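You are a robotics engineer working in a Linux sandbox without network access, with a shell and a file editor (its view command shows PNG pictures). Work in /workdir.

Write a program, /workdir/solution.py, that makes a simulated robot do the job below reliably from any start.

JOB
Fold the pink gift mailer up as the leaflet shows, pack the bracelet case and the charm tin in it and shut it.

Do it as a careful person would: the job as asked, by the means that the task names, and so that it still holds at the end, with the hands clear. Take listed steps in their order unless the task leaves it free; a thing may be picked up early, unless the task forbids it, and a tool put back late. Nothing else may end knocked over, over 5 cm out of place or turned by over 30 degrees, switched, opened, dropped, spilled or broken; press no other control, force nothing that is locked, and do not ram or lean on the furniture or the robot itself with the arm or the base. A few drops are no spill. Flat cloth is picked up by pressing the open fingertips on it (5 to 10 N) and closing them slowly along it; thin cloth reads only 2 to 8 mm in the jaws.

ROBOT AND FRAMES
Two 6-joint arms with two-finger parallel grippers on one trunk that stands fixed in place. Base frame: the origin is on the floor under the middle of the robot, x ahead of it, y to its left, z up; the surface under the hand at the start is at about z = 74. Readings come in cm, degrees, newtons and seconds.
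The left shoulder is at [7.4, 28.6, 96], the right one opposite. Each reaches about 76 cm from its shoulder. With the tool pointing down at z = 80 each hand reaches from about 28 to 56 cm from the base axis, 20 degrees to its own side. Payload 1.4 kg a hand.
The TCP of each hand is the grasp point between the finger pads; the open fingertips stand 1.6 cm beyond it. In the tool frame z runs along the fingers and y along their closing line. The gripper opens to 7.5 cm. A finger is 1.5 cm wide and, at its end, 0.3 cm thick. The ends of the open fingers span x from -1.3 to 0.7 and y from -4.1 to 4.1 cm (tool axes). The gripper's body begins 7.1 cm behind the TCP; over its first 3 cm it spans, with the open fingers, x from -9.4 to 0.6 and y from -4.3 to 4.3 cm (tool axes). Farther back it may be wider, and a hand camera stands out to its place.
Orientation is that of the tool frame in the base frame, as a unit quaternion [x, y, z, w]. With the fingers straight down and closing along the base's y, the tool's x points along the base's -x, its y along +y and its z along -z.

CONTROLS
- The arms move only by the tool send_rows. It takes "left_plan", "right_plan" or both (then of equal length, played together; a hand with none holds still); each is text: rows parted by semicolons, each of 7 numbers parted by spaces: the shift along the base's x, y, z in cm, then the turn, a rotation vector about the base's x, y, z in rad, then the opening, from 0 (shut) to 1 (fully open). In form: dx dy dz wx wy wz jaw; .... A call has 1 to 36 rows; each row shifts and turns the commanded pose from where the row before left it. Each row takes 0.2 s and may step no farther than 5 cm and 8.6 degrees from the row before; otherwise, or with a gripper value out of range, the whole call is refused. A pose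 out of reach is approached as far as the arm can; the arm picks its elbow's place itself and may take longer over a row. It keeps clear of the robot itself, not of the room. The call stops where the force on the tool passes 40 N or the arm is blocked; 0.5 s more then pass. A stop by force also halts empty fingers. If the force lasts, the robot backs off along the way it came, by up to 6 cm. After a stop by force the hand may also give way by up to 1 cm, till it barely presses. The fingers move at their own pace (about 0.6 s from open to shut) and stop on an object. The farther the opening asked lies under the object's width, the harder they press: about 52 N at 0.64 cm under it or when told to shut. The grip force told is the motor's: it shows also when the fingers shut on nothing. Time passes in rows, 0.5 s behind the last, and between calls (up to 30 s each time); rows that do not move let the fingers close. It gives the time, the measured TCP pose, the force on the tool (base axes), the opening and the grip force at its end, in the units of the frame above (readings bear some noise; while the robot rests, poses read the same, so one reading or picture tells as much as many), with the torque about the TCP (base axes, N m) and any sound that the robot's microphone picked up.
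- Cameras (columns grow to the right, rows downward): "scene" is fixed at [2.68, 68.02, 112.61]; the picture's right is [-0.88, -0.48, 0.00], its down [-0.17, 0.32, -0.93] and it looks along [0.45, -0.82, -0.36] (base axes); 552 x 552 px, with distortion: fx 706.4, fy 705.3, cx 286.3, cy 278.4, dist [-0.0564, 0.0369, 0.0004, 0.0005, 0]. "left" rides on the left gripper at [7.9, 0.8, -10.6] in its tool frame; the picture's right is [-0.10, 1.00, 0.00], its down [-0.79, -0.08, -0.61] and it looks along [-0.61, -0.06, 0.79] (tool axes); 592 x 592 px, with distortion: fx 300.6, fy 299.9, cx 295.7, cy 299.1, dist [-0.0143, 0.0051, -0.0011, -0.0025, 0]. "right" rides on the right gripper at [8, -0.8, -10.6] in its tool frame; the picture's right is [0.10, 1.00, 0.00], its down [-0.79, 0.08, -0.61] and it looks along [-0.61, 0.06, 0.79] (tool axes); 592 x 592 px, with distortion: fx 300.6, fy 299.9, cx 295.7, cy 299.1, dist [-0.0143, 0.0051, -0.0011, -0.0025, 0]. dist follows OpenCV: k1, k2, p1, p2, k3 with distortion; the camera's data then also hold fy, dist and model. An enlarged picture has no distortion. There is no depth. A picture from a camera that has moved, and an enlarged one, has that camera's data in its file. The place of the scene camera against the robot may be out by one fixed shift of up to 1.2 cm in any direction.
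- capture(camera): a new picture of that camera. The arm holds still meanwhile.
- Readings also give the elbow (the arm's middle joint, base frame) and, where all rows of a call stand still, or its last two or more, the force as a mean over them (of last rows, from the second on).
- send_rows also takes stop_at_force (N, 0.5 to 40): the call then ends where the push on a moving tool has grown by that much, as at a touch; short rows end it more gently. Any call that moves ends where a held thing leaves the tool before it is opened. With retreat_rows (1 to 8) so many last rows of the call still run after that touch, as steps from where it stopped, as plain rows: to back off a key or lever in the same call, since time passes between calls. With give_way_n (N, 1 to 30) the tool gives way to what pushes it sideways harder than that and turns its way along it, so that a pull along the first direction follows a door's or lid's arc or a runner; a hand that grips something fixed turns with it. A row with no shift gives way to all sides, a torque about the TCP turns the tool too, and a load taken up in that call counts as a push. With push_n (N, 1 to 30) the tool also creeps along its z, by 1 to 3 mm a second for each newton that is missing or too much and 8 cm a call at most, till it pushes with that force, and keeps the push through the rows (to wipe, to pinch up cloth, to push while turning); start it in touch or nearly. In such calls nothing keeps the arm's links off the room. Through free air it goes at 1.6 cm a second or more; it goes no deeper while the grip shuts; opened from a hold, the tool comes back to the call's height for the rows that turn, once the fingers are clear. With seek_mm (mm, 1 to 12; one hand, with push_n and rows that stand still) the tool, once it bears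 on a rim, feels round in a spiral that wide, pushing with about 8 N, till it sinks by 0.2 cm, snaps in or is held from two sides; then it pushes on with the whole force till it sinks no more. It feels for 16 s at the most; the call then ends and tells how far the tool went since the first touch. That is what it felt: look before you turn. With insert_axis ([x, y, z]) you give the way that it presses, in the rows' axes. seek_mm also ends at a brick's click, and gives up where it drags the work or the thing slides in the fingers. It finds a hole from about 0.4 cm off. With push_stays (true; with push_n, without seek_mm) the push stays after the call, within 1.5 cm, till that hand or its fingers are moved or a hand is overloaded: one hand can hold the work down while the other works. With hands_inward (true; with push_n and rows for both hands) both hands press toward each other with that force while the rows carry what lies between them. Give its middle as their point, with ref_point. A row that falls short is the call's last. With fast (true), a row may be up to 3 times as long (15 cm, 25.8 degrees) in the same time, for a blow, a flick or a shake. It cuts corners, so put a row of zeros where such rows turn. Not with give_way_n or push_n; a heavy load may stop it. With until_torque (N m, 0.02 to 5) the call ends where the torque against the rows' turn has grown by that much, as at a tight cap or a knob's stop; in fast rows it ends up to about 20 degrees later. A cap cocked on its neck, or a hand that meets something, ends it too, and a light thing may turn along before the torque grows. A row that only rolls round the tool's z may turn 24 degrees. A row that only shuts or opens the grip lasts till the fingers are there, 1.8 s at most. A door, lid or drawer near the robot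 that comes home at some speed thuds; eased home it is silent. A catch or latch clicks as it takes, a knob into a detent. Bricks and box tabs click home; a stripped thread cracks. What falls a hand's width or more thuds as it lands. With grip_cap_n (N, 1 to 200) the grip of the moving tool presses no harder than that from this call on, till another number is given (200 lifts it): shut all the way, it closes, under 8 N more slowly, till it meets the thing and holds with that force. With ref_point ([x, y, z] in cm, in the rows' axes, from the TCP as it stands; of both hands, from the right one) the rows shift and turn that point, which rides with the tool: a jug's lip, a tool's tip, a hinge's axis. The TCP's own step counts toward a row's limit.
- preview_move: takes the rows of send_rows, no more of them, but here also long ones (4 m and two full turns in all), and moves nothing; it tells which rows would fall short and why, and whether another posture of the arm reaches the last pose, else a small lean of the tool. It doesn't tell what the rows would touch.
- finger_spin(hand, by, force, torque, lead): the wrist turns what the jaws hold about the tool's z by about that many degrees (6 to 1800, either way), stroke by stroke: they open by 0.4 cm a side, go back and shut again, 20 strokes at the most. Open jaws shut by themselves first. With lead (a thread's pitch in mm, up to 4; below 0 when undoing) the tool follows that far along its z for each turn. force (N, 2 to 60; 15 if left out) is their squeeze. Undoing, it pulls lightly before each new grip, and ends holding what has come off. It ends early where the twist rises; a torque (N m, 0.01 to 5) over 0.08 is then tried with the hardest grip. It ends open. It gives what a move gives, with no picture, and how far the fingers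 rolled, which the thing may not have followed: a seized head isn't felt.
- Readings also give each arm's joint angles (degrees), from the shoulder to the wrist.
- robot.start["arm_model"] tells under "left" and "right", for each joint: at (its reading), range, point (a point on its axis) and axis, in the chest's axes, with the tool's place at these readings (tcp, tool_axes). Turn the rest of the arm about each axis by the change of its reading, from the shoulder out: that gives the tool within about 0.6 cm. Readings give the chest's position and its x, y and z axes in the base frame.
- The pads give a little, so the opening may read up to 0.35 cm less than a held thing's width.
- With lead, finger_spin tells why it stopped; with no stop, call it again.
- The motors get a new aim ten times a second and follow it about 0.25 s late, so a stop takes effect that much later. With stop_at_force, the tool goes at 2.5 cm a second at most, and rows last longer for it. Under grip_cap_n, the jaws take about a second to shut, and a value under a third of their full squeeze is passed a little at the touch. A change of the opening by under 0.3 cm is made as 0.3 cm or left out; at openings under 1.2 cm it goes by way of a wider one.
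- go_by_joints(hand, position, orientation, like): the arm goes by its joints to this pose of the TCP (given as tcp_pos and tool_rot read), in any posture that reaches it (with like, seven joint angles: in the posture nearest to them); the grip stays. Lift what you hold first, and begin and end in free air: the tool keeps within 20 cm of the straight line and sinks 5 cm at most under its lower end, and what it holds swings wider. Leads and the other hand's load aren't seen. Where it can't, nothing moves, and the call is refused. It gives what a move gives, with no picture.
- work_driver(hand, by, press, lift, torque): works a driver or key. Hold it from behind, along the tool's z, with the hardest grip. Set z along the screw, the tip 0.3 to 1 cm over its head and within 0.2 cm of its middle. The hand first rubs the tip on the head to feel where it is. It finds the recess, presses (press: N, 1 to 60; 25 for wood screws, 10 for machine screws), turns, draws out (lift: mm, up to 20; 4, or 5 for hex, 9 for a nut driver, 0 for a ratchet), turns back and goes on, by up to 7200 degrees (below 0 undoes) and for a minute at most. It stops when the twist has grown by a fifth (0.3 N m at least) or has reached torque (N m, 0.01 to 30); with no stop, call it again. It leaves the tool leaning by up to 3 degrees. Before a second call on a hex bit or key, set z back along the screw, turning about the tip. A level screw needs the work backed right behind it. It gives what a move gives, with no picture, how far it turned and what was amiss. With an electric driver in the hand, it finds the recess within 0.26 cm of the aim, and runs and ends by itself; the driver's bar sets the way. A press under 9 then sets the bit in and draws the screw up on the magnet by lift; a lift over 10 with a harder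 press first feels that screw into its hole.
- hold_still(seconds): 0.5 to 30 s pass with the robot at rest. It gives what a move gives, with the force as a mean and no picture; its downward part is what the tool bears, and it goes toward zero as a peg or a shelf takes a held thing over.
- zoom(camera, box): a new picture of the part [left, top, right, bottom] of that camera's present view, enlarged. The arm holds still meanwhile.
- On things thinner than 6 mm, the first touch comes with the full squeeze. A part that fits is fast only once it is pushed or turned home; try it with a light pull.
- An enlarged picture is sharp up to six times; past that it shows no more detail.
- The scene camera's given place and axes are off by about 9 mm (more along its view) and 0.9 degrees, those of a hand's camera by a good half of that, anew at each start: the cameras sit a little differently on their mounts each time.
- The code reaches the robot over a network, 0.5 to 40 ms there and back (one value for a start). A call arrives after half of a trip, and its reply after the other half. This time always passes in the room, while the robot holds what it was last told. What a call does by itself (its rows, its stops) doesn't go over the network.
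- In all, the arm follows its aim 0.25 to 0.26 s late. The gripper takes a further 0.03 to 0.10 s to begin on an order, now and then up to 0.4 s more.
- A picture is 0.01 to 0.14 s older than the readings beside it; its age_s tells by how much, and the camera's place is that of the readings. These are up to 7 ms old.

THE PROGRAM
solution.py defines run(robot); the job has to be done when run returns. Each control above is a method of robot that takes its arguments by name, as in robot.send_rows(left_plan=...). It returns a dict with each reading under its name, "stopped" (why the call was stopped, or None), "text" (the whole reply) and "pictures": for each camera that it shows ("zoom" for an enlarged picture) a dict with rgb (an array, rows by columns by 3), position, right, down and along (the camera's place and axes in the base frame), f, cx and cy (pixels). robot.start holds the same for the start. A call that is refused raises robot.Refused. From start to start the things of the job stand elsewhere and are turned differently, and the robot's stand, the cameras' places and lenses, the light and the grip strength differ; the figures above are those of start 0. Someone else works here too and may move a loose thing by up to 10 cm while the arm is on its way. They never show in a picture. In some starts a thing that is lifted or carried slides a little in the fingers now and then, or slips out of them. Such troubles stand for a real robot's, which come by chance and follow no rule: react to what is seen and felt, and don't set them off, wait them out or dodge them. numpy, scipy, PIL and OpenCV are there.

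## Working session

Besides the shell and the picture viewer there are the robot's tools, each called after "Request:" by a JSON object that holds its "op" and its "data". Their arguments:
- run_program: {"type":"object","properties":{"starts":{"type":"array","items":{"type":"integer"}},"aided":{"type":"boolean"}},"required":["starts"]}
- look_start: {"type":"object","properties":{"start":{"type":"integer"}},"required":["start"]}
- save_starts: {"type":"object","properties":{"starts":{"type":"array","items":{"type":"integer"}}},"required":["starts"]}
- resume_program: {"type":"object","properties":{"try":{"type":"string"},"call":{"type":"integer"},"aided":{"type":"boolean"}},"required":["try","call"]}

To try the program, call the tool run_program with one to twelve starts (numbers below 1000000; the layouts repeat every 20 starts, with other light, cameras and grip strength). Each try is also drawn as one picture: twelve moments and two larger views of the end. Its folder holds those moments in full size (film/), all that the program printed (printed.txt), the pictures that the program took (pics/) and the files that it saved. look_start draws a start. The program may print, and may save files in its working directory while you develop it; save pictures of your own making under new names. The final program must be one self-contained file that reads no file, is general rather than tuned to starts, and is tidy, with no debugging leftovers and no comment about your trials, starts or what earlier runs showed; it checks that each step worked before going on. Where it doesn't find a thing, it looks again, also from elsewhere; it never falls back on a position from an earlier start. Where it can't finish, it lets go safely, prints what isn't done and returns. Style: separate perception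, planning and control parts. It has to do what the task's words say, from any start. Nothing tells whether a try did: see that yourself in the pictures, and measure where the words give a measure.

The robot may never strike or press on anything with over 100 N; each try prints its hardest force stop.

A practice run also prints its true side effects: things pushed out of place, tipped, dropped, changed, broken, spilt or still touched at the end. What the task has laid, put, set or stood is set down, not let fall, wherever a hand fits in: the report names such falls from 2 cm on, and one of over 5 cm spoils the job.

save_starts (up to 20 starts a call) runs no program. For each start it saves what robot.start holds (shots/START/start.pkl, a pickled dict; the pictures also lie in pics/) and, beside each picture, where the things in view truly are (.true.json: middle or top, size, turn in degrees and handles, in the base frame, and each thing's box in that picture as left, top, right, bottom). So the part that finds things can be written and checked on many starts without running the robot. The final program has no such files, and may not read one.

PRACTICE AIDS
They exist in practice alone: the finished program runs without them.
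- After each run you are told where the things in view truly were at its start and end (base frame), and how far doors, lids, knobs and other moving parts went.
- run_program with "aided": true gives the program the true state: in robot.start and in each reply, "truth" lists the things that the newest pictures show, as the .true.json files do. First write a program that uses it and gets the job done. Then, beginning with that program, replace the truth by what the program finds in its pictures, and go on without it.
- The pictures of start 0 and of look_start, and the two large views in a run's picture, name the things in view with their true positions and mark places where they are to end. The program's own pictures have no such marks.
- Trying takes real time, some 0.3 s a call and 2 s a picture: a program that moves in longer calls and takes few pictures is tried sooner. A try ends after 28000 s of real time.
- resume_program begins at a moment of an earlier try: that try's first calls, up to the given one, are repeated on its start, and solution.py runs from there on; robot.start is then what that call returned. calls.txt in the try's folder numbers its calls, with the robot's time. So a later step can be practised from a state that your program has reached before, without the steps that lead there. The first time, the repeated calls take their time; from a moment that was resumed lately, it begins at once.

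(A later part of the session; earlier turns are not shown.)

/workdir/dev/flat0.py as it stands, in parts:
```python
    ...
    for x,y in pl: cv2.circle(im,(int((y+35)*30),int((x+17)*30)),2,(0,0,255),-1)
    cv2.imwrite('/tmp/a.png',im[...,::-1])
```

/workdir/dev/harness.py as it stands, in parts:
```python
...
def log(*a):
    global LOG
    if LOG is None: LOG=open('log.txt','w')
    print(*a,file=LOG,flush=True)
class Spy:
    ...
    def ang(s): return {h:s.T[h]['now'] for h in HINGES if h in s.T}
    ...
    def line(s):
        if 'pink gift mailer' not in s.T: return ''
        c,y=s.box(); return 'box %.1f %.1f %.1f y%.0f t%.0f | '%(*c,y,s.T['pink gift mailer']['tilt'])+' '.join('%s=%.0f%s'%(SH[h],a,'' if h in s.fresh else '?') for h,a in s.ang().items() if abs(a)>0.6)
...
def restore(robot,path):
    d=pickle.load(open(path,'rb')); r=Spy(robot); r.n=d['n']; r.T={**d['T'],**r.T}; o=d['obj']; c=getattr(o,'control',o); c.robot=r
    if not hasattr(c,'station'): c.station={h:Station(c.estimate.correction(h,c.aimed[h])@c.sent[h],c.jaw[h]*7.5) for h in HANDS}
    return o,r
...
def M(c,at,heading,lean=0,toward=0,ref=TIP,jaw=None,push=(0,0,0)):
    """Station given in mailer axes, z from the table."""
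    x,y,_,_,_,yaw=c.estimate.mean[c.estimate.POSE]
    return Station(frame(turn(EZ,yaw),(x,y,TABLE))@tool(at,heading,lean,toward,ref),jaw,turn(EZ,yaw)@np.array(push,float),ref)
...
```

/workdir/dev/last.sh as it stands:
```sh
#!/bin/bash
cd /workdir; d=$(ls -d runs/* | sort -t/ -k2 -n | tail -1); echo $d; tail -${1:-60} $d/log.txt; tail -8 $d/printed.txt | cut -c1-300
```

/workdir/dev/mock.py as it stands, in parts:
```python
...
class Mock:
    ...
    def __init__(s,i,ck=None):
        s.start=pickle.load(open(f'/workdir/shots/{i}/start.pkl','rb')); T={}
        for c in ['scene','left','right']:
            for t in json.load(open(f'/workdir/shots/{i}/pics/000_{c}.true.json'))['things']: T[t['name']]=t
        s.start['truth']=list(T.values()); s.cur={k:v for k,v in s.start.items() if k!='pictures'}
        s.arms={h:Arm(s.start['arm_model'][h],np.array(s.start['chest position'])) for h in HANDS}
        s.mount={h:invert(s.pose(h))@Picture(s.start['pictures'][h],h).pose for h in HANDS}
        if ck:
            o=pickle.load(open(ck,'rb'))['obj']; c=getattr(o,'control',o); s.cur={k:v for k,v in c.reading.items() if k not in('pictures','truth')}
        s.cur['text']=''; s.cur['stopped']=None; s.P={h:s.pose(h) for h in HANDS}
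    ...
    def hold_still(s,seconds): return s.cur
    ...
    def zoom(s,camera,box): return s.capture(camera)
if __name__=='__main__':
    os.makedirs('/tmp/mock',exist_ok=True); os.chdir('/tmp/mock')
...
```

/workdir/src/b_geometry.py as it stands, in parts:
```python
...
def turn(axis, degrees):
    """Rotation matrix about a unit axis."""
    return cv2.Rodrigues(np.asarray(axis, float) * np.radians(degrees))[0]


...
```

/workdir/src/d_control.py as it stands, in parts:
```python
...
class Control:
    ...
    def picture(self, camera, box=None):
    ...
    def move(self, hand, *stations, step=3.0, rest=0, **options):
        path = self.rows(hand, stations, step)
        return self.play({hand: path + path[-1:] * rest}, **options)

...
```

```bash
cd /workdir; dev/last.sh
```

```text
runs/020_start14
#34 down  l tip[ 7.64  5.3  -0.31] lag[ 0.16 -0.2  -0.46] F[-3. -0. 28.] w7.47 g0 box 38.2 3.9 74.1 y-3 t0 | 
#35 to 44 w6.5  l tip[ 6.96  5.56 -0.6 ] lag[-0.52  0.06 -0.75] F[ 0.  0. 23.] w5.50 g0 box 38.1 3.8 74.2 y-3 t0 | fS=14
#36 free  l tip[7.55 5.36 2.83] lag[ 0.07 -0.14 -0.32] F[-0. -1. -3.] w7.50 g0 box 38.1 3.8 74.1 y-3 t0 | fS=14
#38 hold  r tip[-0.75 -6.59 -0.19] lag[-0.75 -0.59 -0.49] F[-2. -2. 27.] box 38.1 3.8 74.1 y-3 t0 | fS=14
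#39 55  l tip[12.68  5.88  3.43] lag[ 0.3  -0.12 -0.12] F[11. -1. -3.] box 38.1 3.8 74.3 y-3 t1 | B=1 fS=49 nBE=1
CHECKPOINT side55 call 39
#40 push90  l tip[8.94 5.97 4.65] lag[-0.11 -0.03 -0.15] F[ 6.  0. -2.] box 38.1 3.9 74.1 y-2 t0 | fS=90 nBE=1
#41 rel  box 38.1 3.9 74.1 y-2 t0 | fS=33 nBE=1
#42 push90  l tip[9.59 5.8  5.07] lag[ 0.54 -0.2   0.27] F[ 9. -1.  3.] box 38.1 3.9 74.1 y-2 t0 | fS=81 nBE=1
#43 held10  box 38.0 3.9 74.1 y-2 t0 | fS=82 nBE=1
#44 rel  box 38.0 3.9 74.1 y-2 t0 | fS=33 nBE=1
#45 push90  l tip[9.57 5.81 5.02] lag[ 0.52 -0.19  0.22] F[ 9. -1.  3.] box 38.0 3.9 74.1 y-2 t0 | fS=81 nBE=1
#46 held30  box 38.0 3.9 74.1 y-2 t0 | fS=84 nBE=1
#47 rel  box 38.0 3.9 74.1 y-2 t0 | fS=33 nBE=1
#48 wait30  box 38.0 3.9 74.1 y-2 t0 | fS=32 nBE=1
#49 push120  l tip[6.45 5.97 4.19] lag[-0.15 -0.03 -0.17] F[ 8. -1.  1.] box 38.0 3.9 74.1 y-2 t0 | fS=118 nBE=1
#50 rel  box 38.0 3.9 74.1 y-2 t0 | fS=60 nBE=1
#51 push120  l tip[6.4  5.95 4.24] lag[-0.2  -0.05 -0.11] F[ 7. -1.  1.] box 38.0 3.9 74.1 y-2 t0 | fS=118 nBE=1
#52 held10  box 38.0 3.9 74.1 y-2 t0 | fS=118 nBE=1
#53 rel  box 38.0 3.9 74.1 y-2 t0 | fS=70 nBE=1
#54 push150  l tip[5.56 5.93 2.93] lag[ 0.87 -0.07  0.19] F[ 7. -0.  3.] box 38.0 3.9 74.1 y-2 t0 | fS=136 fFE=-3 fBE=-3 nBE=1
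#55 rel  box 38.0 3.9 74.1 y-2 t0 | fS=74 fFE=-1 fBE=-1 nBE=1
#56 push150  l tip[5.5  5.98 2.93] lag[ 0.8  -0.02  0.19] F[7. 0. 4.] box 38.0 3.9 74.1 y-2 t0 | fS=137 fFE=-4 fBE=-4 nBE=1
#57 held10  box 38.0 3.9 74.1 y-2 t0 | fS=137 fFE=-4 fBE=-4 nBE=1
#58 rel  box 38.0 3.9 74.1 y-2 t0 | fS=81 fFE=-1 fBE=-1 nBE=1
#59 push170  l tip[6.13 5.7  1.98] lag[ 2.13 -0.3   0.75] F[ 3.  3. 10.] box 38.0 3.9 74.1 y-2 t0 | fS=138 fFE=-6 fBE=-6 nBE=1
#60 rel  box 38.0 3.9 74.1 y-2 t0 | fS=82 fFE=-1 fBE=-1 nBE=1
#61 wait30  box 38.0 3.9 74.1 y-2 t0 | fS=82 fFE=-1 fBE=-1 nBE=1
```

```bash
cd /workdir; cat > solution.py <<'EOF'
import sys,re; sys.path.insert(0,'/workdir/dev')
from harness import *
def run(robot):
    c,r=restore(robot,'/workdir/runs/020_start14/ck_side55.pkl'); e=c.estimate; h='left'; R=5.73
    c.picture('scene')
    L=lambda x,z,f=(0,0,0):M(c,(x,6,z),-90,22,95,jaw=0,push=f)
    Q=lambda a,f=0:L(8.65+4.8*cos(a)+0.4*sin(a),0.15+4.8*sin(a)-0.4*cos(a),(-f*sin(a),0,f*cos(a)))
    for phi,holds in ((92,(0,0,5,5,10,20,40,80,160)),(135,(0,0,10,20,40))):
      for hold in holds:
        c.move(h,L(12,4.3),*[Q(a,3) for a in list(range(80,phi-4,10))+[phi]],step=1.5); a0=r.ang()['far side']
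        for k in range(int(np.ceil(hold/20))): r.hold_still(seconds=min(hold,20))
        a1=r.ang()['far side']
        c.move(h,*[Q(a) for a in range(phi,84,-10)],L(11,4.6),L(14.5,4.4),step=1.5); log('pushed %.1f held %d %.1f rest %.1f t %.0f'%(a0,hold,a1,r.ang()['far side'],r.t))
      for k in range(3): r.hold_still(seconds=30); log('wait',r.ang()['far side'])
EOF
python3 dev/mock.py 14 /workdir/runs/020_start14/ck_side55.pkl
```

```text
mock ok
```

Request:
{"op": "resume_program", "data": {"try": "020_start14", "call": 39, "aided": true}}

```text
start 14: the program ran to its end; ended at 714 s after 57 calls; force stops 0; side effects: gift mailer is still touched; picture: runs/021_start14/film.png
truly, at the start (base frame, cm): pink gift mailer middle [38.2, 3.9, 74.1], turned 177.0 degrees; bracelet case middle [41.8, -40.7, 74.9], turned 24.0 degrees; pink gift mailer inside top [38.2, 3.7, 74.3], turned 177.0 degrees; charm tin middle [38.3, 33.7, 74.8], turned -66.0 degrees; pink gift mailer wall top middle [38.8, 17.6, 74.1], turned to -0.0 degrees (shut 90.0, open 0.0); pink gift mailer front wall middle [38.7, 14.4, 74.1], turned to -0.0 degrees (shut 90.0, open 0.0); pink gift mailer inner wall middle [38.9, 20.7, 74.1], turned to -0.0 degrees (shut 90.0, open 0.0); pink gift mailer right front ear middle [27.2, 14.6, 74.1], turned to -0.0 degrees (shut 90.0, open 0.0); pink gift mailer left front ear middle [50.1, 13.6, 74.1], turned to -0.0 degrees (shut 90.0, open 0.0); pink gift mailer right lid wing middle [26.8, -16.5, 74.1], turned to 0.0 degrees (shut 90.0, open 0.0); pink gift mailer right side middle [26.7, 4.4, 74.1], turned to -0.0 degrees (shut 90.0, open 0.0); pink gift mailer lid middle [37.2, -16.6, 74.1], turned to 0.0 degrees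 (shut 90.0, open 0.0); pink gift mailer right back ear middle [26.2, -5.9, 74.1], turned to 0.0 degrees (shut 90.0, open 0.0); pink gift mailer back wall middle [37.7, -6.7, 74.1], turned to -0.0 degrees (shut 90.0, open 0.0); pink gift mailer lid flap middle [36.8, -26.2, 74.1], turned to 0.0 degrees (shut 90.0, open 0.0); pink gift mailer left side middle [49.7, 3.3, 74.1], turned to -0.0 degrees (shut 90.0, open 0.0)
truly, at the end (base frame, cm): pink gift mailer middle [38.2, 4.1, 74.1], turned 178.0 degrees; bracelet case middle [41.8, -40.7, 74.9], turned 24.0 degrees; pink gift mailer inside top [38.2, 3.9, 74.3], turned 178.0 degrees; charm tin middle [38.3, 33.7, 74.8], turned -66.0 degrees; pink gift mailer back wall middle [37.8, -6.4, 74.2], turned to 0.3 degrees (shut 90.0, open 0.0); pink gift mailer left front ear middle [49.6, 13.9, 75.9], turned to -0.0 degrees (shut 90.0, open 0.0); pink gift mailer left side middle [49.2, 3.7, 75.9], turned to 36.9 degrees (shut 90.0, open 0.0); pink gift mailer right back ear middle [26.4, -5.7, 74.2], turned to 0.7 degrees (shut 90.0, open 0.0); pink gift mailer left back ear middle [48.8, -6.6, 75.8], turned to -0.0 degrees (shut 90.0, open 0.0); pink gift mailer right side middle [26.7, 4.5, 74.2], turned to 0.3 degrees (shut 90.0, open 0.0); pink gift mailer lid middle [37.5, -16.4, 74.2], turned to -0.4 degrees (shut 90.0, open 0.0); pink gift mailer front wall middle [38.7, 14.6, 74.2], turned to -0.0 degrees (shut 90.0, open 0.0); pink gift mailer right lid wing middle [27.1, -16.4, 74.2], turned to -0.0 degrees (shut 90.0, open 0.0); pink gift mailer wall top middle [38.8, 17.8, 74.2], turned to -0.0 degrees (shut 90.0, open 0.0); pink gift mailer left lid wing middle [47.8, -17.2, 74.2], turned to -0.0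 degrees (shut 90.0, open 0.0); pink gift mailer inner wall middle [38.9, 20.9, 74.2], turned to -0.0 degrees (shut 90.0, open 0.0)
truly, parts that move: pink gift mailer wall top turns from 90 (shut) to 0 (open) degrees: -0 at the start, -0 to -0 on the way, -0 at the end; pink gift mailer front wall turns from 90 (shut) to 0 (open) degrees: -0 at the start, -0 to 0.2 on the way, -0 at the end; pink gift mailer inner wall turns from 90 (shut) to 0 (open) degrees: -0 at the start, -0 to -0 on the way, -0 at the end; pink gift mailer right front ear turns from 90 (shut) to 0 (open) degrees: -0 at the start, -0.1 to -0 on the way, -0.1 at the end; pink gift mailer left front ear turns from 90 (shut) to 0 (open) degrees: -0 at the start, -0 to 0.1 on the way, -0 at the end; pink gift mailer right lid wing turns from 90 (shut) to 0 (open) degrees: 0 at the start, 0 to 0 on the way, -0 at the end; pink gift mailer right side turns from 90 (shut) to 0 (open) degrees: -0 at the start, -0 to 0.3 on the way, 0.3 at the end; pink gift mailer lid turns from 90 (shut) to 0 (open) degrees: 0 at the start, -0.4 to 0 on the way, -0.4 at the end
```

```bash
cd /workdir; dev/last.sh
```

```text
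runs/021_start14
pushed 79.0 held 0 79.0 rest 37.6 t 76
pushed 37.6 held 0 37.6 rest 37.6 t 80
pushed 37.4 held 5 37.4 rest 37.4 t 88
pushed 37.5 held 5 37.5 rest 37.5 t 97
pushed 37.3 held 10 37.3 rest 37.3 t 111
pushed 37.3 held 20 37.3 rest 37.3 t 135
pushed 37.3 held 40 37.2 rest 37.2 t 179
pushed 37.3 held 80 37.2 rest 37.2 t 264
pushed 37.3 held 160 37.2 rest 37.2 t 432
wait 37.1
wait 37.1
wait 37.1
pushed 37.1 held 0 37.1 rest 37.1 t 529
pushed 37.1 held 0 37.1 rest 37.1 t 534
pushed 37.0 held 10 37.0 rest 37.0 t 550
pushed 37.0 held 20 37.0 rest 37.0 t 576
pushed 37.0 held 40 37.0 rest 37.0 t 622
wait 37.0
wait 36.9
wait 36.9
```

```bash
cd /workdir; python3 - <<'EOF'
s=open('solution.py').read()
s=s.replace("c.move(h,L(12,4.3),*[Q(a,3)","p0=r.ang()['far side']\n        if hold or p0<48 or phi>100: c.move(h,*([L(14.8,2.2)]+[L(8.65+R*cos(p)+0.55,R*sin(p)-1.5,(-4,0,1)) for p in (42,50,60,70) if p>p0]),step=1)\n        c.move(h,*[Q(a,3)")
open('solution.py','w').write(s)
EOF
python3 dev/mock.py 14 /workdir/runs/020_start14/ck_side55.pkl
```

```text
mock ok
```

Request:
{"op": "resume_program", "data": {"try": "020_start14", "call": 39, "aided": true}}

```text
start 14: the program ran to its end; ended at 735 s after 70 calls; force stops 0; side effects: gift mailer is still touched; picture: runs/022_start14/film.png
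truly, at the start (base frame, cm): pink gift mailer middle [38.2, 3.9, 74.1], turned 177.0 degrees; bracelet case middle [41.8, -40.7, 74.9], turned 24.0 degrees; pink gift mailer inside top [38.2, 3.7, 74.3], turned 177.0 degrees; charm tin middle [38.3, 33.7, 74.8], turned -66.0 degrees; pink gift mailer wall top middle [38.8, 17.6, 74.1], turned to -0.0 degrees (shut 90.0, open 0.0); pink gift mailer front wall middle [38.7, 14.4, 74.1], turned to -0.0 degrees (shut 90.0, open 0.0); pink gift mailer inner wall middle [38.9, 20.7, 74.1], turned to -0.0 degrees (shut 90.0, open 0.0); pink gift mailer right front ear middle [27.2, 14.6, 74.1], turned to -0.0 degrees (shut 90.0, open 0.0); pink gift mailer left front ear middle [50.1, 13.6, 74.1], turned to -0.0 degrees (shut 90.0, open 0.0); pink gift mailer right lid wing middle [26.8, -16.5, 74.1], turned to 0.0 degrees (shut 90.0, open 0.0); pink gift mailer right side middle [26.7, 4.4, 74.1], turned to -0.0 degrees (shut 90.0, open 0.0); pink gift mailer lid middle [37.2, -16.6, 74.1], turned to 0.0 degrees (shut 90.0, open 0.0); pink gift mailer right back ear middle [26.2, -5.9, 74.1], turned to 0.0 degrees (shut 90.0, open 0.0); pink gift mailer back wall middle [37.7, -6.7, 74.1], turned to -0.0 degrees (shut 90.0, open 0.0); pink gift mailer lid flap middle [36.8, -26.2, 74.1], turned to 0.0 degrees (shut 90.0, open 0.0); pink gift mailer left side middle [49.7, 3.3, 74.1], turned to -0.0 degrees (shut 90.0, open 0.0)
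truly, at the end (base frame, cm): pink gift mailer middle [37.8, 4.1, 74.1], turned 180.0 degrees; bracelet case middle [41.8, -40.7, 74.9], turned 24.0 degrees; pink gift mailer inside top [37.8, 3.9, 74.3], turned 180.0 degrees; charm tin middle [38.3, 33.7, 74.8], turned -66.0 degrees; pink gift mailer back wall middle [37.8, -6.4, 74.2], turned to 0.3 degrees (shut 90.0, open 0.0); pink gift mailer left front ear middle [47.0, 14.3, 77.0], turned to -0.4 degrees (shut 90.0, open 0.0); pink gift mailer left side middle [46.9, 4.1, 77.0], turned to 79.7 degrees (shut 90.0, open 0.0); pink gift mailer left back ear middle [46.9, -6.2, 76.9], turned to -0.5 degrees (shut 90.0, open 0.0); pink gift mailer right back ear middle [26.3, -6.1, 74.2], turned to 0.7 degrees (shut 90.0, open 0.0); pink gift mailer right side middle [26.3, 4.1, 74.2], turned to 0.3 degrees (shut 90.0, open 0.0); pink gift mailer lid middle [37.7, -16.4, 74.2], turned to -0.4 degrees (shut 90.0, open 0.0); pink gift mailer front wall middle [37.8, 14.6, 74.2], turned to 0.0 degrees (shut 90.0, open 0.0); pink gift mailer right lid wing middle [27.4, -16.7, 74.2], turned to -0.0 degrees (shut 90.0, open 0.0); pink gift mailer left lid wing middle [48.1, -16.8, 74.2], turned to -0.0 degrees (shut 90.0, open 0.0); pink gift mailer wall top middle [37.8, 17.8, 74.2], turned to -0.0 degrees (shut 90.0, open 0.0); pink gift mailer inner wall middle [37.8, 21.0, 74.2], turned to -0.0 degrees (shut 90.0, open 0.0)
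truly, parts that move: pink gift mailer wall top turns from 90 (shut) to 0 (open) degrees: -0 at the start, -0.1 to -0 on the way, -0 at the end; pink gift mailer front wall turns from 90 (shut) to 0 (open) degrees: -0 at the start, -0 to 0.3 on the way, 0 at the end; pink gift mailer inner wall turns from 90 (shut) to 0 (open) degrees: -0 at the start, -0.1 to -0 on the way, -0 at the end; pink gift mailer right front ear turns from 90 (shut) to 0 (open) degrees: -0 at the start, -0 to -0 on the way, -0 at the end; pink gift mailer left front ear turns from 90 (shut) to 0 (open) degrees: -0 at the start, -0.4 to 0.1 on the way, -0.4 at the end; pink gift mailer right lid wing turns from 90 (shut) to 0 (open) degrees: 0 at the start, 0 to 0 on the way, -0 at the end; pink gift mailer right side turns from 90 (shut) to 0 (open) degrees: -0 at the start, -0 to 0.3 on the way, 0.3 at the end; pink gift mailer lid turns from 90 (shut) to 0 (open) degrees: 0 at the start, -0.4 to 0 on the way, -0.4 at the end
```

```bash
cd /workdir; dev/last.sh
```

```text
runs/022_start14
pushed 92.2 held 0 92.2 rest 44.3 t 76
pushed 96.2 held 0 96.2 rest 47.3 t 81
pushed 96.4 held 5 96.4 rest 54.9 t 92
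pushed 97.7 held 5 97.7 rest 56.6 t 102
pushed 97.3 held 10 97.2 rest 56.6 t 118
pushed 97.6 held 20 97.3 rest 56.7 t 144
pushed 97.4 held 40 96.3 rest 56.7 t 190
pushed 97.0 held 80 95.0 rest 56.7 t 277
pushed 96.1 held 160 93.4 rest 56.7 t 446
wait 56.7
wait 56.7
wait 56.6
pushed 131.1 held 0 131.1 rest 65.3 t 545
pushed 133.2 held 0 133.2 rest 69.4 t 552
pushed 133.8 held 10 133.7 rest 79.2 t 569
pushed 134.3 held 20 134.0 rest 79.7 t 596
pushed 134.4 held 40 133.2 rest 79.8 t 644
wait 79.8
wait 79.7
wait 79.7
```

```bash
cd /workdir; cat > dev/layouts.py <<'EOF'
import json,glob,numpy as np,cv2,sys
sys.path.insert(0,'/workdir/dev')
from harness import *
def things(i):
    out=[]
    for c in ['scene','left','right']:
        for t in json.load(open(f'/workdir/shots/{i}/pics/000_{c}.true.json'))['things']:
            if 'size' in t and 'centre' in t and not any(o['name']==t['name'] and o['centre']==t['centre'] for o in out): out.append(t)
    return out
if __name__=='__main__':
  ims=[]
  for i in range(20):
    im=np.full((300,360,3),255,np.uint8); P=lambda p:np.c_[180-np.array(p)[:,1]*2.6,290-np.array(p)[:,0]*3.2*2.6/3.2*1.0].astype(np.int32)
    s=''
    for t in things(i):
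        R=turn(EZ,t['yaw'])[:2,:2]; c=np.array(t['centre'][:2]); a,b=np.array(t['size'][:2])/2
        if t['name']=='pink gift mailer':
            for p in PANELS.values(): cv2.polylines(im,[P(p.outline@(-R).T+c)],True,(200,0,200),1)
        else: cv2.polylines(im,[P(np.array([[a,b],[a,-b],[-a,-b],[-a,b]])@R.T+c)],True,(0,0,0),1)
        if 'leaf' in t['name'] or t['name'] not in('pink gift mailer','bracelet case','charm tin'): s+=' %s%s y%.0f'%(t['name'][:12],t['centre'][:2],t['yaw'])
    for p in PANELS.values(): cv2.polylines(im,[P(p.outline+(38,4))],True,(180,220,180),1)
    cv2.line(im,*map(tuple,P([[12.5,-60],[12.5,60]]).tolist()),(255,0,0),1); cv2.putText(im,str(i),(5,20),0,0.6,(0,0,0),2); ims.append(im[50:]if 0 else im); print(i,s)
  cv2.imwrite('/tmp/a.png',np.vstack([np.hstack(ims[k:k+5]) for k in range(0,20,5)]))
EOF
python3 dev/layouts.py
```

```text
0 
1 
2 
3 
4 
5 
6 
7  mailer leafl[67.3, -10.3] y-90
8 
9 
10 
11  mailer leafl[59.0, -23.9] y-96
12 
13 
14 
15 
16 
17 
18 
19 
```

View /tmp/a.png

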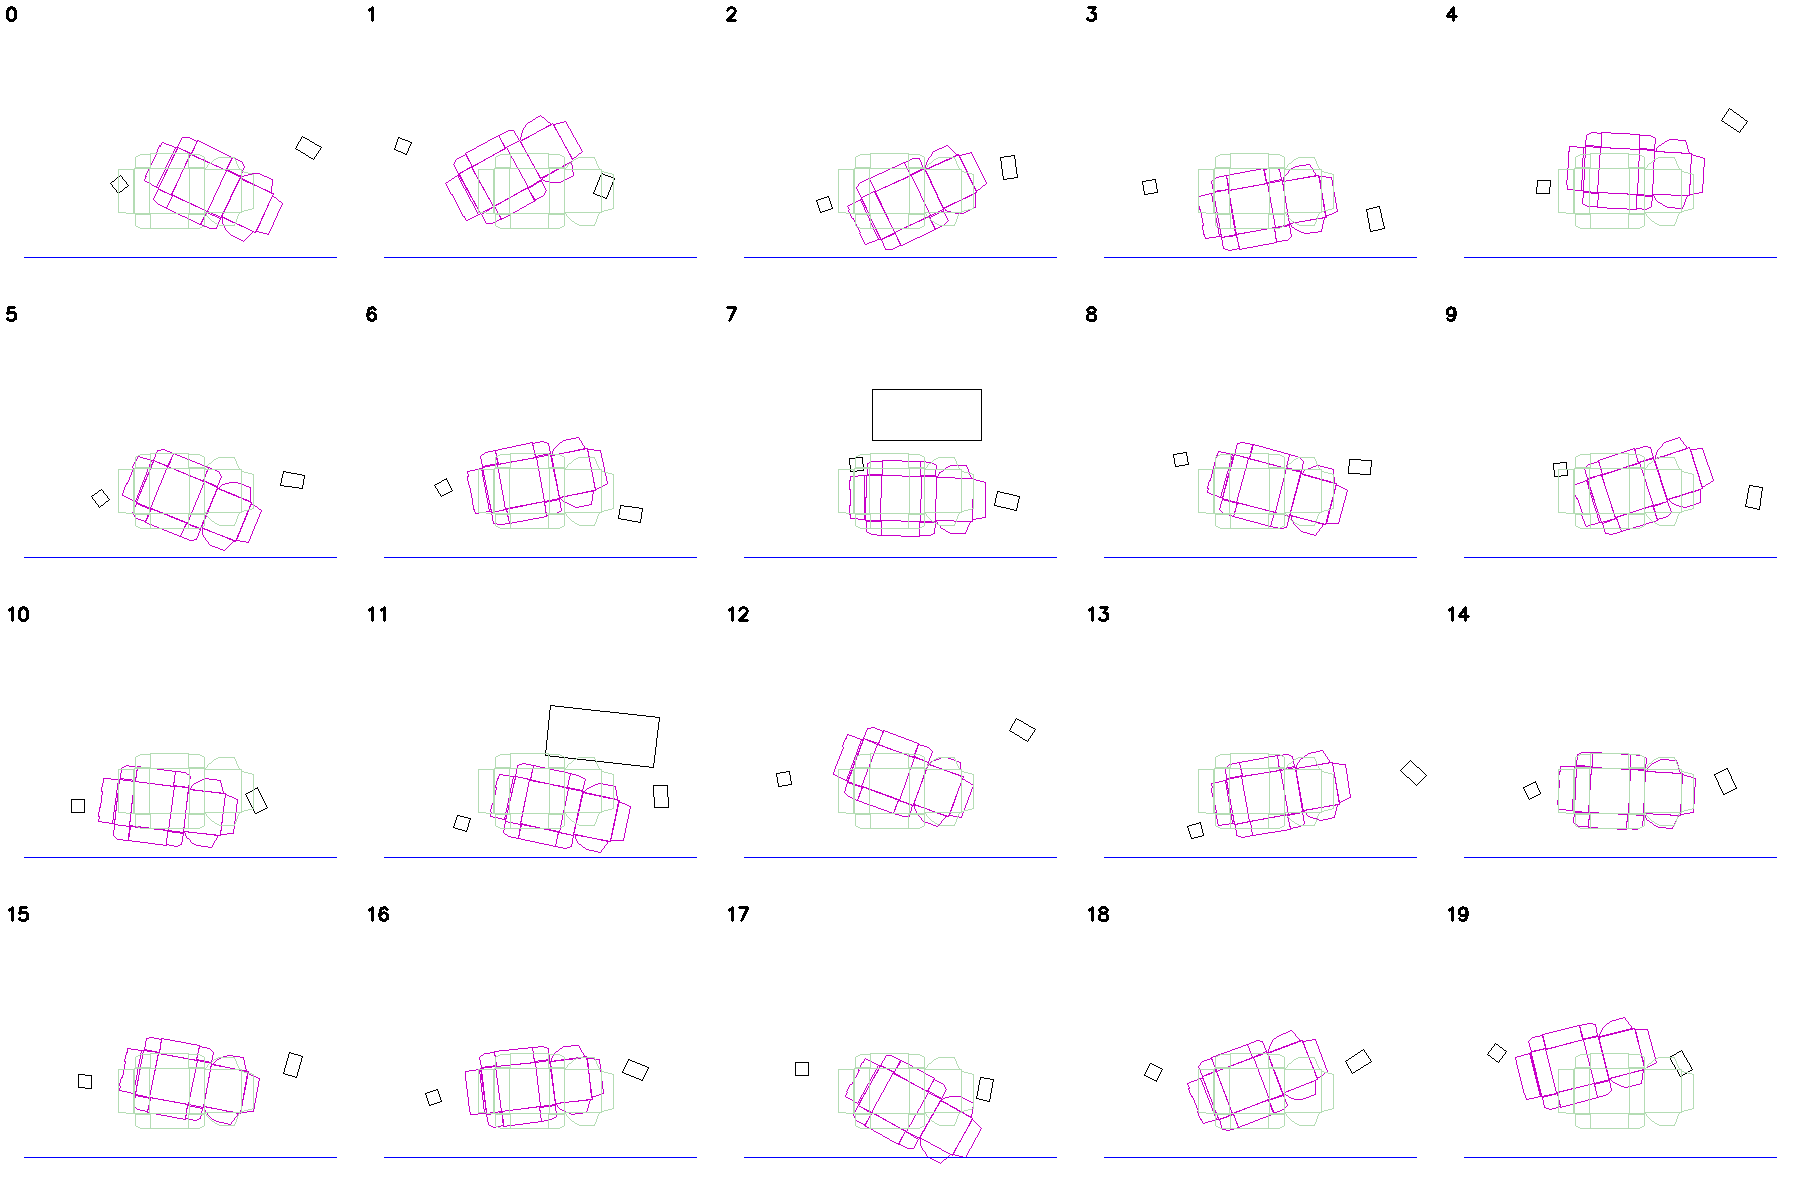

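```bash
cd /workdir; ls; ls runs | tail -5; wc -l src/*.py dev/*.py; cat src/a_head.py src/b_geometry.py
```

```text
dev
pics
runs
shots
solution.py
src
start0
018_start14
019_start14
020_start14
021_start14
022_start14
   19 src/a_head.py
  185 src/b_geometry.py
  273 src/c_perception.py
  157 src/d_control.py
   31 dev/armerr.py
   17 dev/cam0.py
   37 dev/fitclear.py
   13 dev/fitclear2.py
   25 dev/fitclear3.py
   65 dev/flat0.py
   20 dev/geo.py
   64 dev/harness.py
   23 dev/layouts.py
   94 dev/lib0.py
   17 dev/meas.py
   40 dev/mock.py
   12 dev/mont.py
    9 dev/stiff.py
   26 dev/tips0.py
 1127 total
"""Fold a roll-end gift mailer with two arms, pack two things in it and shut it.

Parts: geometry (mailer and arm models), perception (one estimate of the arms'
errors and the mailer's state, fed by pictures), control (moves in true
coordinates) and planning (the folding steps).  Units: cm and degrees.
"""
import cv2
import numpy as np
from scipy.ndimage import map_coordinates
from scipy.spatial.transform import Rotation

HANDS = ("left", "right")
TABLE = 74.0
EX, EY, EZ = np.eye(3)


class Trouble(Exception):
    """A step cannot be carried out or did not work."""


# =============================================================================
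# Geometry
# =============================================================================

def vec(*values):
    return np.array(values, float)


def unit(v):
    return v / (np.linalg.norm(v, axis=-1, keepdims=True) + 1e-12)


def turn(axis, degrees):
    """Rotation matrix about a unit axis."""
    return cv2.Rodrigues(np.asarray(axis, float) * np.radians(degrees))[0]


def turn_vector(rotation):
    """Rotation vector of a matrix, in radians."""
    return Rotation.from_matrix(rotation).as_rotvec()


def sin(degrees):
    return np.sin(np.radians(degrees))


def cos(degrees):
    return np.cos(np.radians(degrees))


def wrap(degrees, period=360.0):
    return (degrees + period / 2) % period - period / 2


def frame(rotation=None, position=(0, 0, 0)):
    out = np.eye(4)
    if rotation is not None:
        out[:3, :3] = rotation
    out[:3, 3] = position
    return out


def small_frame(shift, degrees, about=np.zeros(3)):
    """A shift and a turn (rotation vector in degrees) about a point."""
    rotation = turn(degrees, 1.0)
    return frame(rotation, about + shift - rotation @ about)


def invert(pose):
    return frame(pose[:3, :3].T, -pose[:3, :3].T @ pose[:3, 3])


def carry(pose, points):
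    return np.asarray(points, float) @ pose[:3, :3].T + pose[:3, 3]


def square_up(matrix):
    u, _, vt = np.linalg.svd(matrix)
    return u @ vt


# ---- The mailer --------------------------------------------------------------
# Mailer axes: origin in the middle of the floor panel's thickness, x toward the
# far side wall, y toward the front wall, z up.  Outlines are those of the flat blank.

CARD = 0.3
SIDE_X, END_Y, WALL, EAR_Y = 8.65, 7.65, 5.72, 7.33
ROLL_Y, INNER_Y, INNER_END = 13.35, 14.02, 19.49
LID_Y, FLAP_Y, FLAP_END, WING_X = -13.37, -27.67, -32.45, 8.2


def both_halves(half):
    return half + [(-x, y) for x, y in reversed(half)]


class Panel:
    def __init__(self, parent, pivot, axis, outline, holes=()):
        self.parent = parent
        self.pivot = vec(*pivot, 0)
        self.axis = np.asarray(axis, float)
        points = np.array(outline, np.float32)
        self.outline = points if cv2.contourArea(points, True) > 0 else points[::-1].copy()
        self.holes = [np.array(h, np.float32) for h in holes]


def make_panels():
    slot = [(3.05, 6.73), (3.05, 7.16), (6.65, 7.16), (6.65, 6.73)]
    panels = {
        "floor": Panel(None, (0, 0), EX, both_halves([(SIDE_X, -END_Y), (SIDE_X, END_Y)]),
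                       [slot, [(-x, y) for x, y in reversed(slot)]]),
        "front": Panel("floor", (0, END_Y), EX, both_halves([(8.75, END_Y), (8.75, ROLL_Y)])),
        "roll": Panel("front", (0, ROLL_Y), EX, both_halves([(8.45, ROLL_Y), (8.45, INNER_Y)])),
        "inner": Panel("roll", (0, INNER_Y), EX, both_halves(
            [(8.45, INNER_Y), (8.2, INNER_END), (6.55, INNER_END), (6.45, 19.79),
             (3.15, 19.79), (3.05, INNER_END)])),
        "back": Panel("floor", (0, -END_Y), -EX, both_halves([(SIDE_X, LID_Y), (SIDE_X, -END_Y)])),
        "lid": Panel("back", (0, LID_Y), -EX, both_halves([(WING_X, FLAP_Y), (WING_X, LID_Y)])),
        "flap": Panel("lid", (0, FLAP_Y), -EX, both_halves([(6.57, FLAP_END), (7.68, FLAP_Y)])),
    }
    ear = [(8.97, EAR_Y), (14.2, EAR_Y), (14.2, 11.3), (13.1, 13.25), (8.97, 13.25)]
    wing = [(WING_X, -26.93), (13.1, -24.97), (13.1, -19.25), (12.2, -17.45), (11.2, -15.95),
            (10.2, -14.8), (9.2, -14.12), (WING_X, -13.9)]
    for name, s in (("far", 1), ("near", -1)):
        side = [(SIDE_X, -EAR_Y), (14.38, -EAR_Y), (14.38, EAR_Y), (SIDE_X, EAR_Y)]
        panels[name + " side"] = Panel("floor", (s * SIDE_X, 0), -s * EY, [(s * x, y) for x, y in side])
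        for end, e in (("front", 1), ("back", -1)):
            panels[f"{name} {end} ear"] = Panel(name + " side", (0, e * EAR_Y), e * EX,
                                                [(s * x, e * y) for x, y in ear])
        panels[name + " wing"] = Panel("lid", (s * WING_X, 0), -s * EY, [(s * x, y) for x, y in wing])
    return panels


PANELS = make_panels()
HINGES = [name for name in PANELS if name != "floor"]
SIDES = {1: "far", -1: "near"}


def hinge_chain(name):
    """The hinges between the floor and a panel."""
    return [] if name == "floor" else hinge_chain(PANELS[name].parent) + [name]


def panel_frames(floor, angles):
    """For each panel, the pose that takes flat-blank points to their folded place."""
    frames = {"floor": floor}
    for name in HINGES:
        panel = PANELS[name]
        frames[name] = frames[panel.parent] @ small_frame(0.0, panel.axis * angles[name], panel.pivot)
    return frames


# ---- The arms ----------------------------------------------------------------

JOINTS = [0, 1, 3, 4, 5, 6]
FINGERS_DOWN = np.diag([-1.0, 1.0, -1.0])
TIP = vec(0.15, 0, 1.6)


class Arm:
    """Kinematics of one arm as its motors read it."""

    def __init__(self, model, chest):
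        self.rest = np.array(model["at"], float)[JOINTS]
        self.limits = np.array(model["range"], float)[JOINTS]
        self.points = np.array(model["point"], float)[JOINTS] + chest
        self.axes = unit(np.array(model["axis"], float)[JOINTS])
        self.tool = frame(square_up(np.array(model["tool_axes"]).T), np.array(model["tcp"]) + chest)

    def chain(self, joints):
        """The tool's pose, and a point on and the direction of each joint's axis."""
        pose, points, axes = np.eye(4), [], []
        for point, axis, change in zip(self.points, self.axes, joints - self.rest):
            points.append(carry(pose, point))
            axes.append(pose[:3, :3] @ axis)
            pose = pose @ small_frame(0.0, axis * change, point)
        return pose @ self.tool, np.array(points), np.array(axes)

    def solve(self, goal, seed, margin=1.5):
        """Joint angles for a tool pose, and by how much they miss it."""
        joints = np.array(seed, float)
        for _ in range(40):
            pose, points, axes = self.chain(joints)
            miss = np.r_[goal[:3, 3] - pose[:3, 3], 15 * turn_vector(goal[:3, :3] @ pose[:3, :3].T)]
            if np.linalg.norm(miss) < 0.01:
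                break
            jacobian = np.vstack([np.cross(axes, pose[:3, 3] - points).T, 15 * axes.T])
            step = np.degrees(jacobian.T @ np.linalg.solve(jacobian @ jacobian.T + 0.5 * np.eye(6), miss))
            step *= min(1.0, 25 / np.abs(step).max())
            moved = np.clip(joints + step, self.limits[:, 0] + margin, self.limits[:, 1] - margin)
            if np.abs(moved - joints).max() < 0.002:
                break
            joints = moved
        return joints, np.linalg.norm(miss)

    def gravity(self, joints):
        """Rough torque of the links' weight on each joint, N m."""
        pose, points, axes = self.chain(joints)
        centres = [(points[1] + points[2]) / 2, (points[2] + points[3]) / 2, points[4],
                   0.7 * points[5] + 0.3 * pose[:3, 3]]
        torque = np.zeros(6)
        for centre, mass, last in zip(centres, (1.5, 1.0, 0.7, 0.9), (2, 3, 4, 6)):
            torque[:last] += (np.cross(centre - points[:last], -0.0981 * mass * EZ) * axes[:last]).sum(1)
        return torque
```

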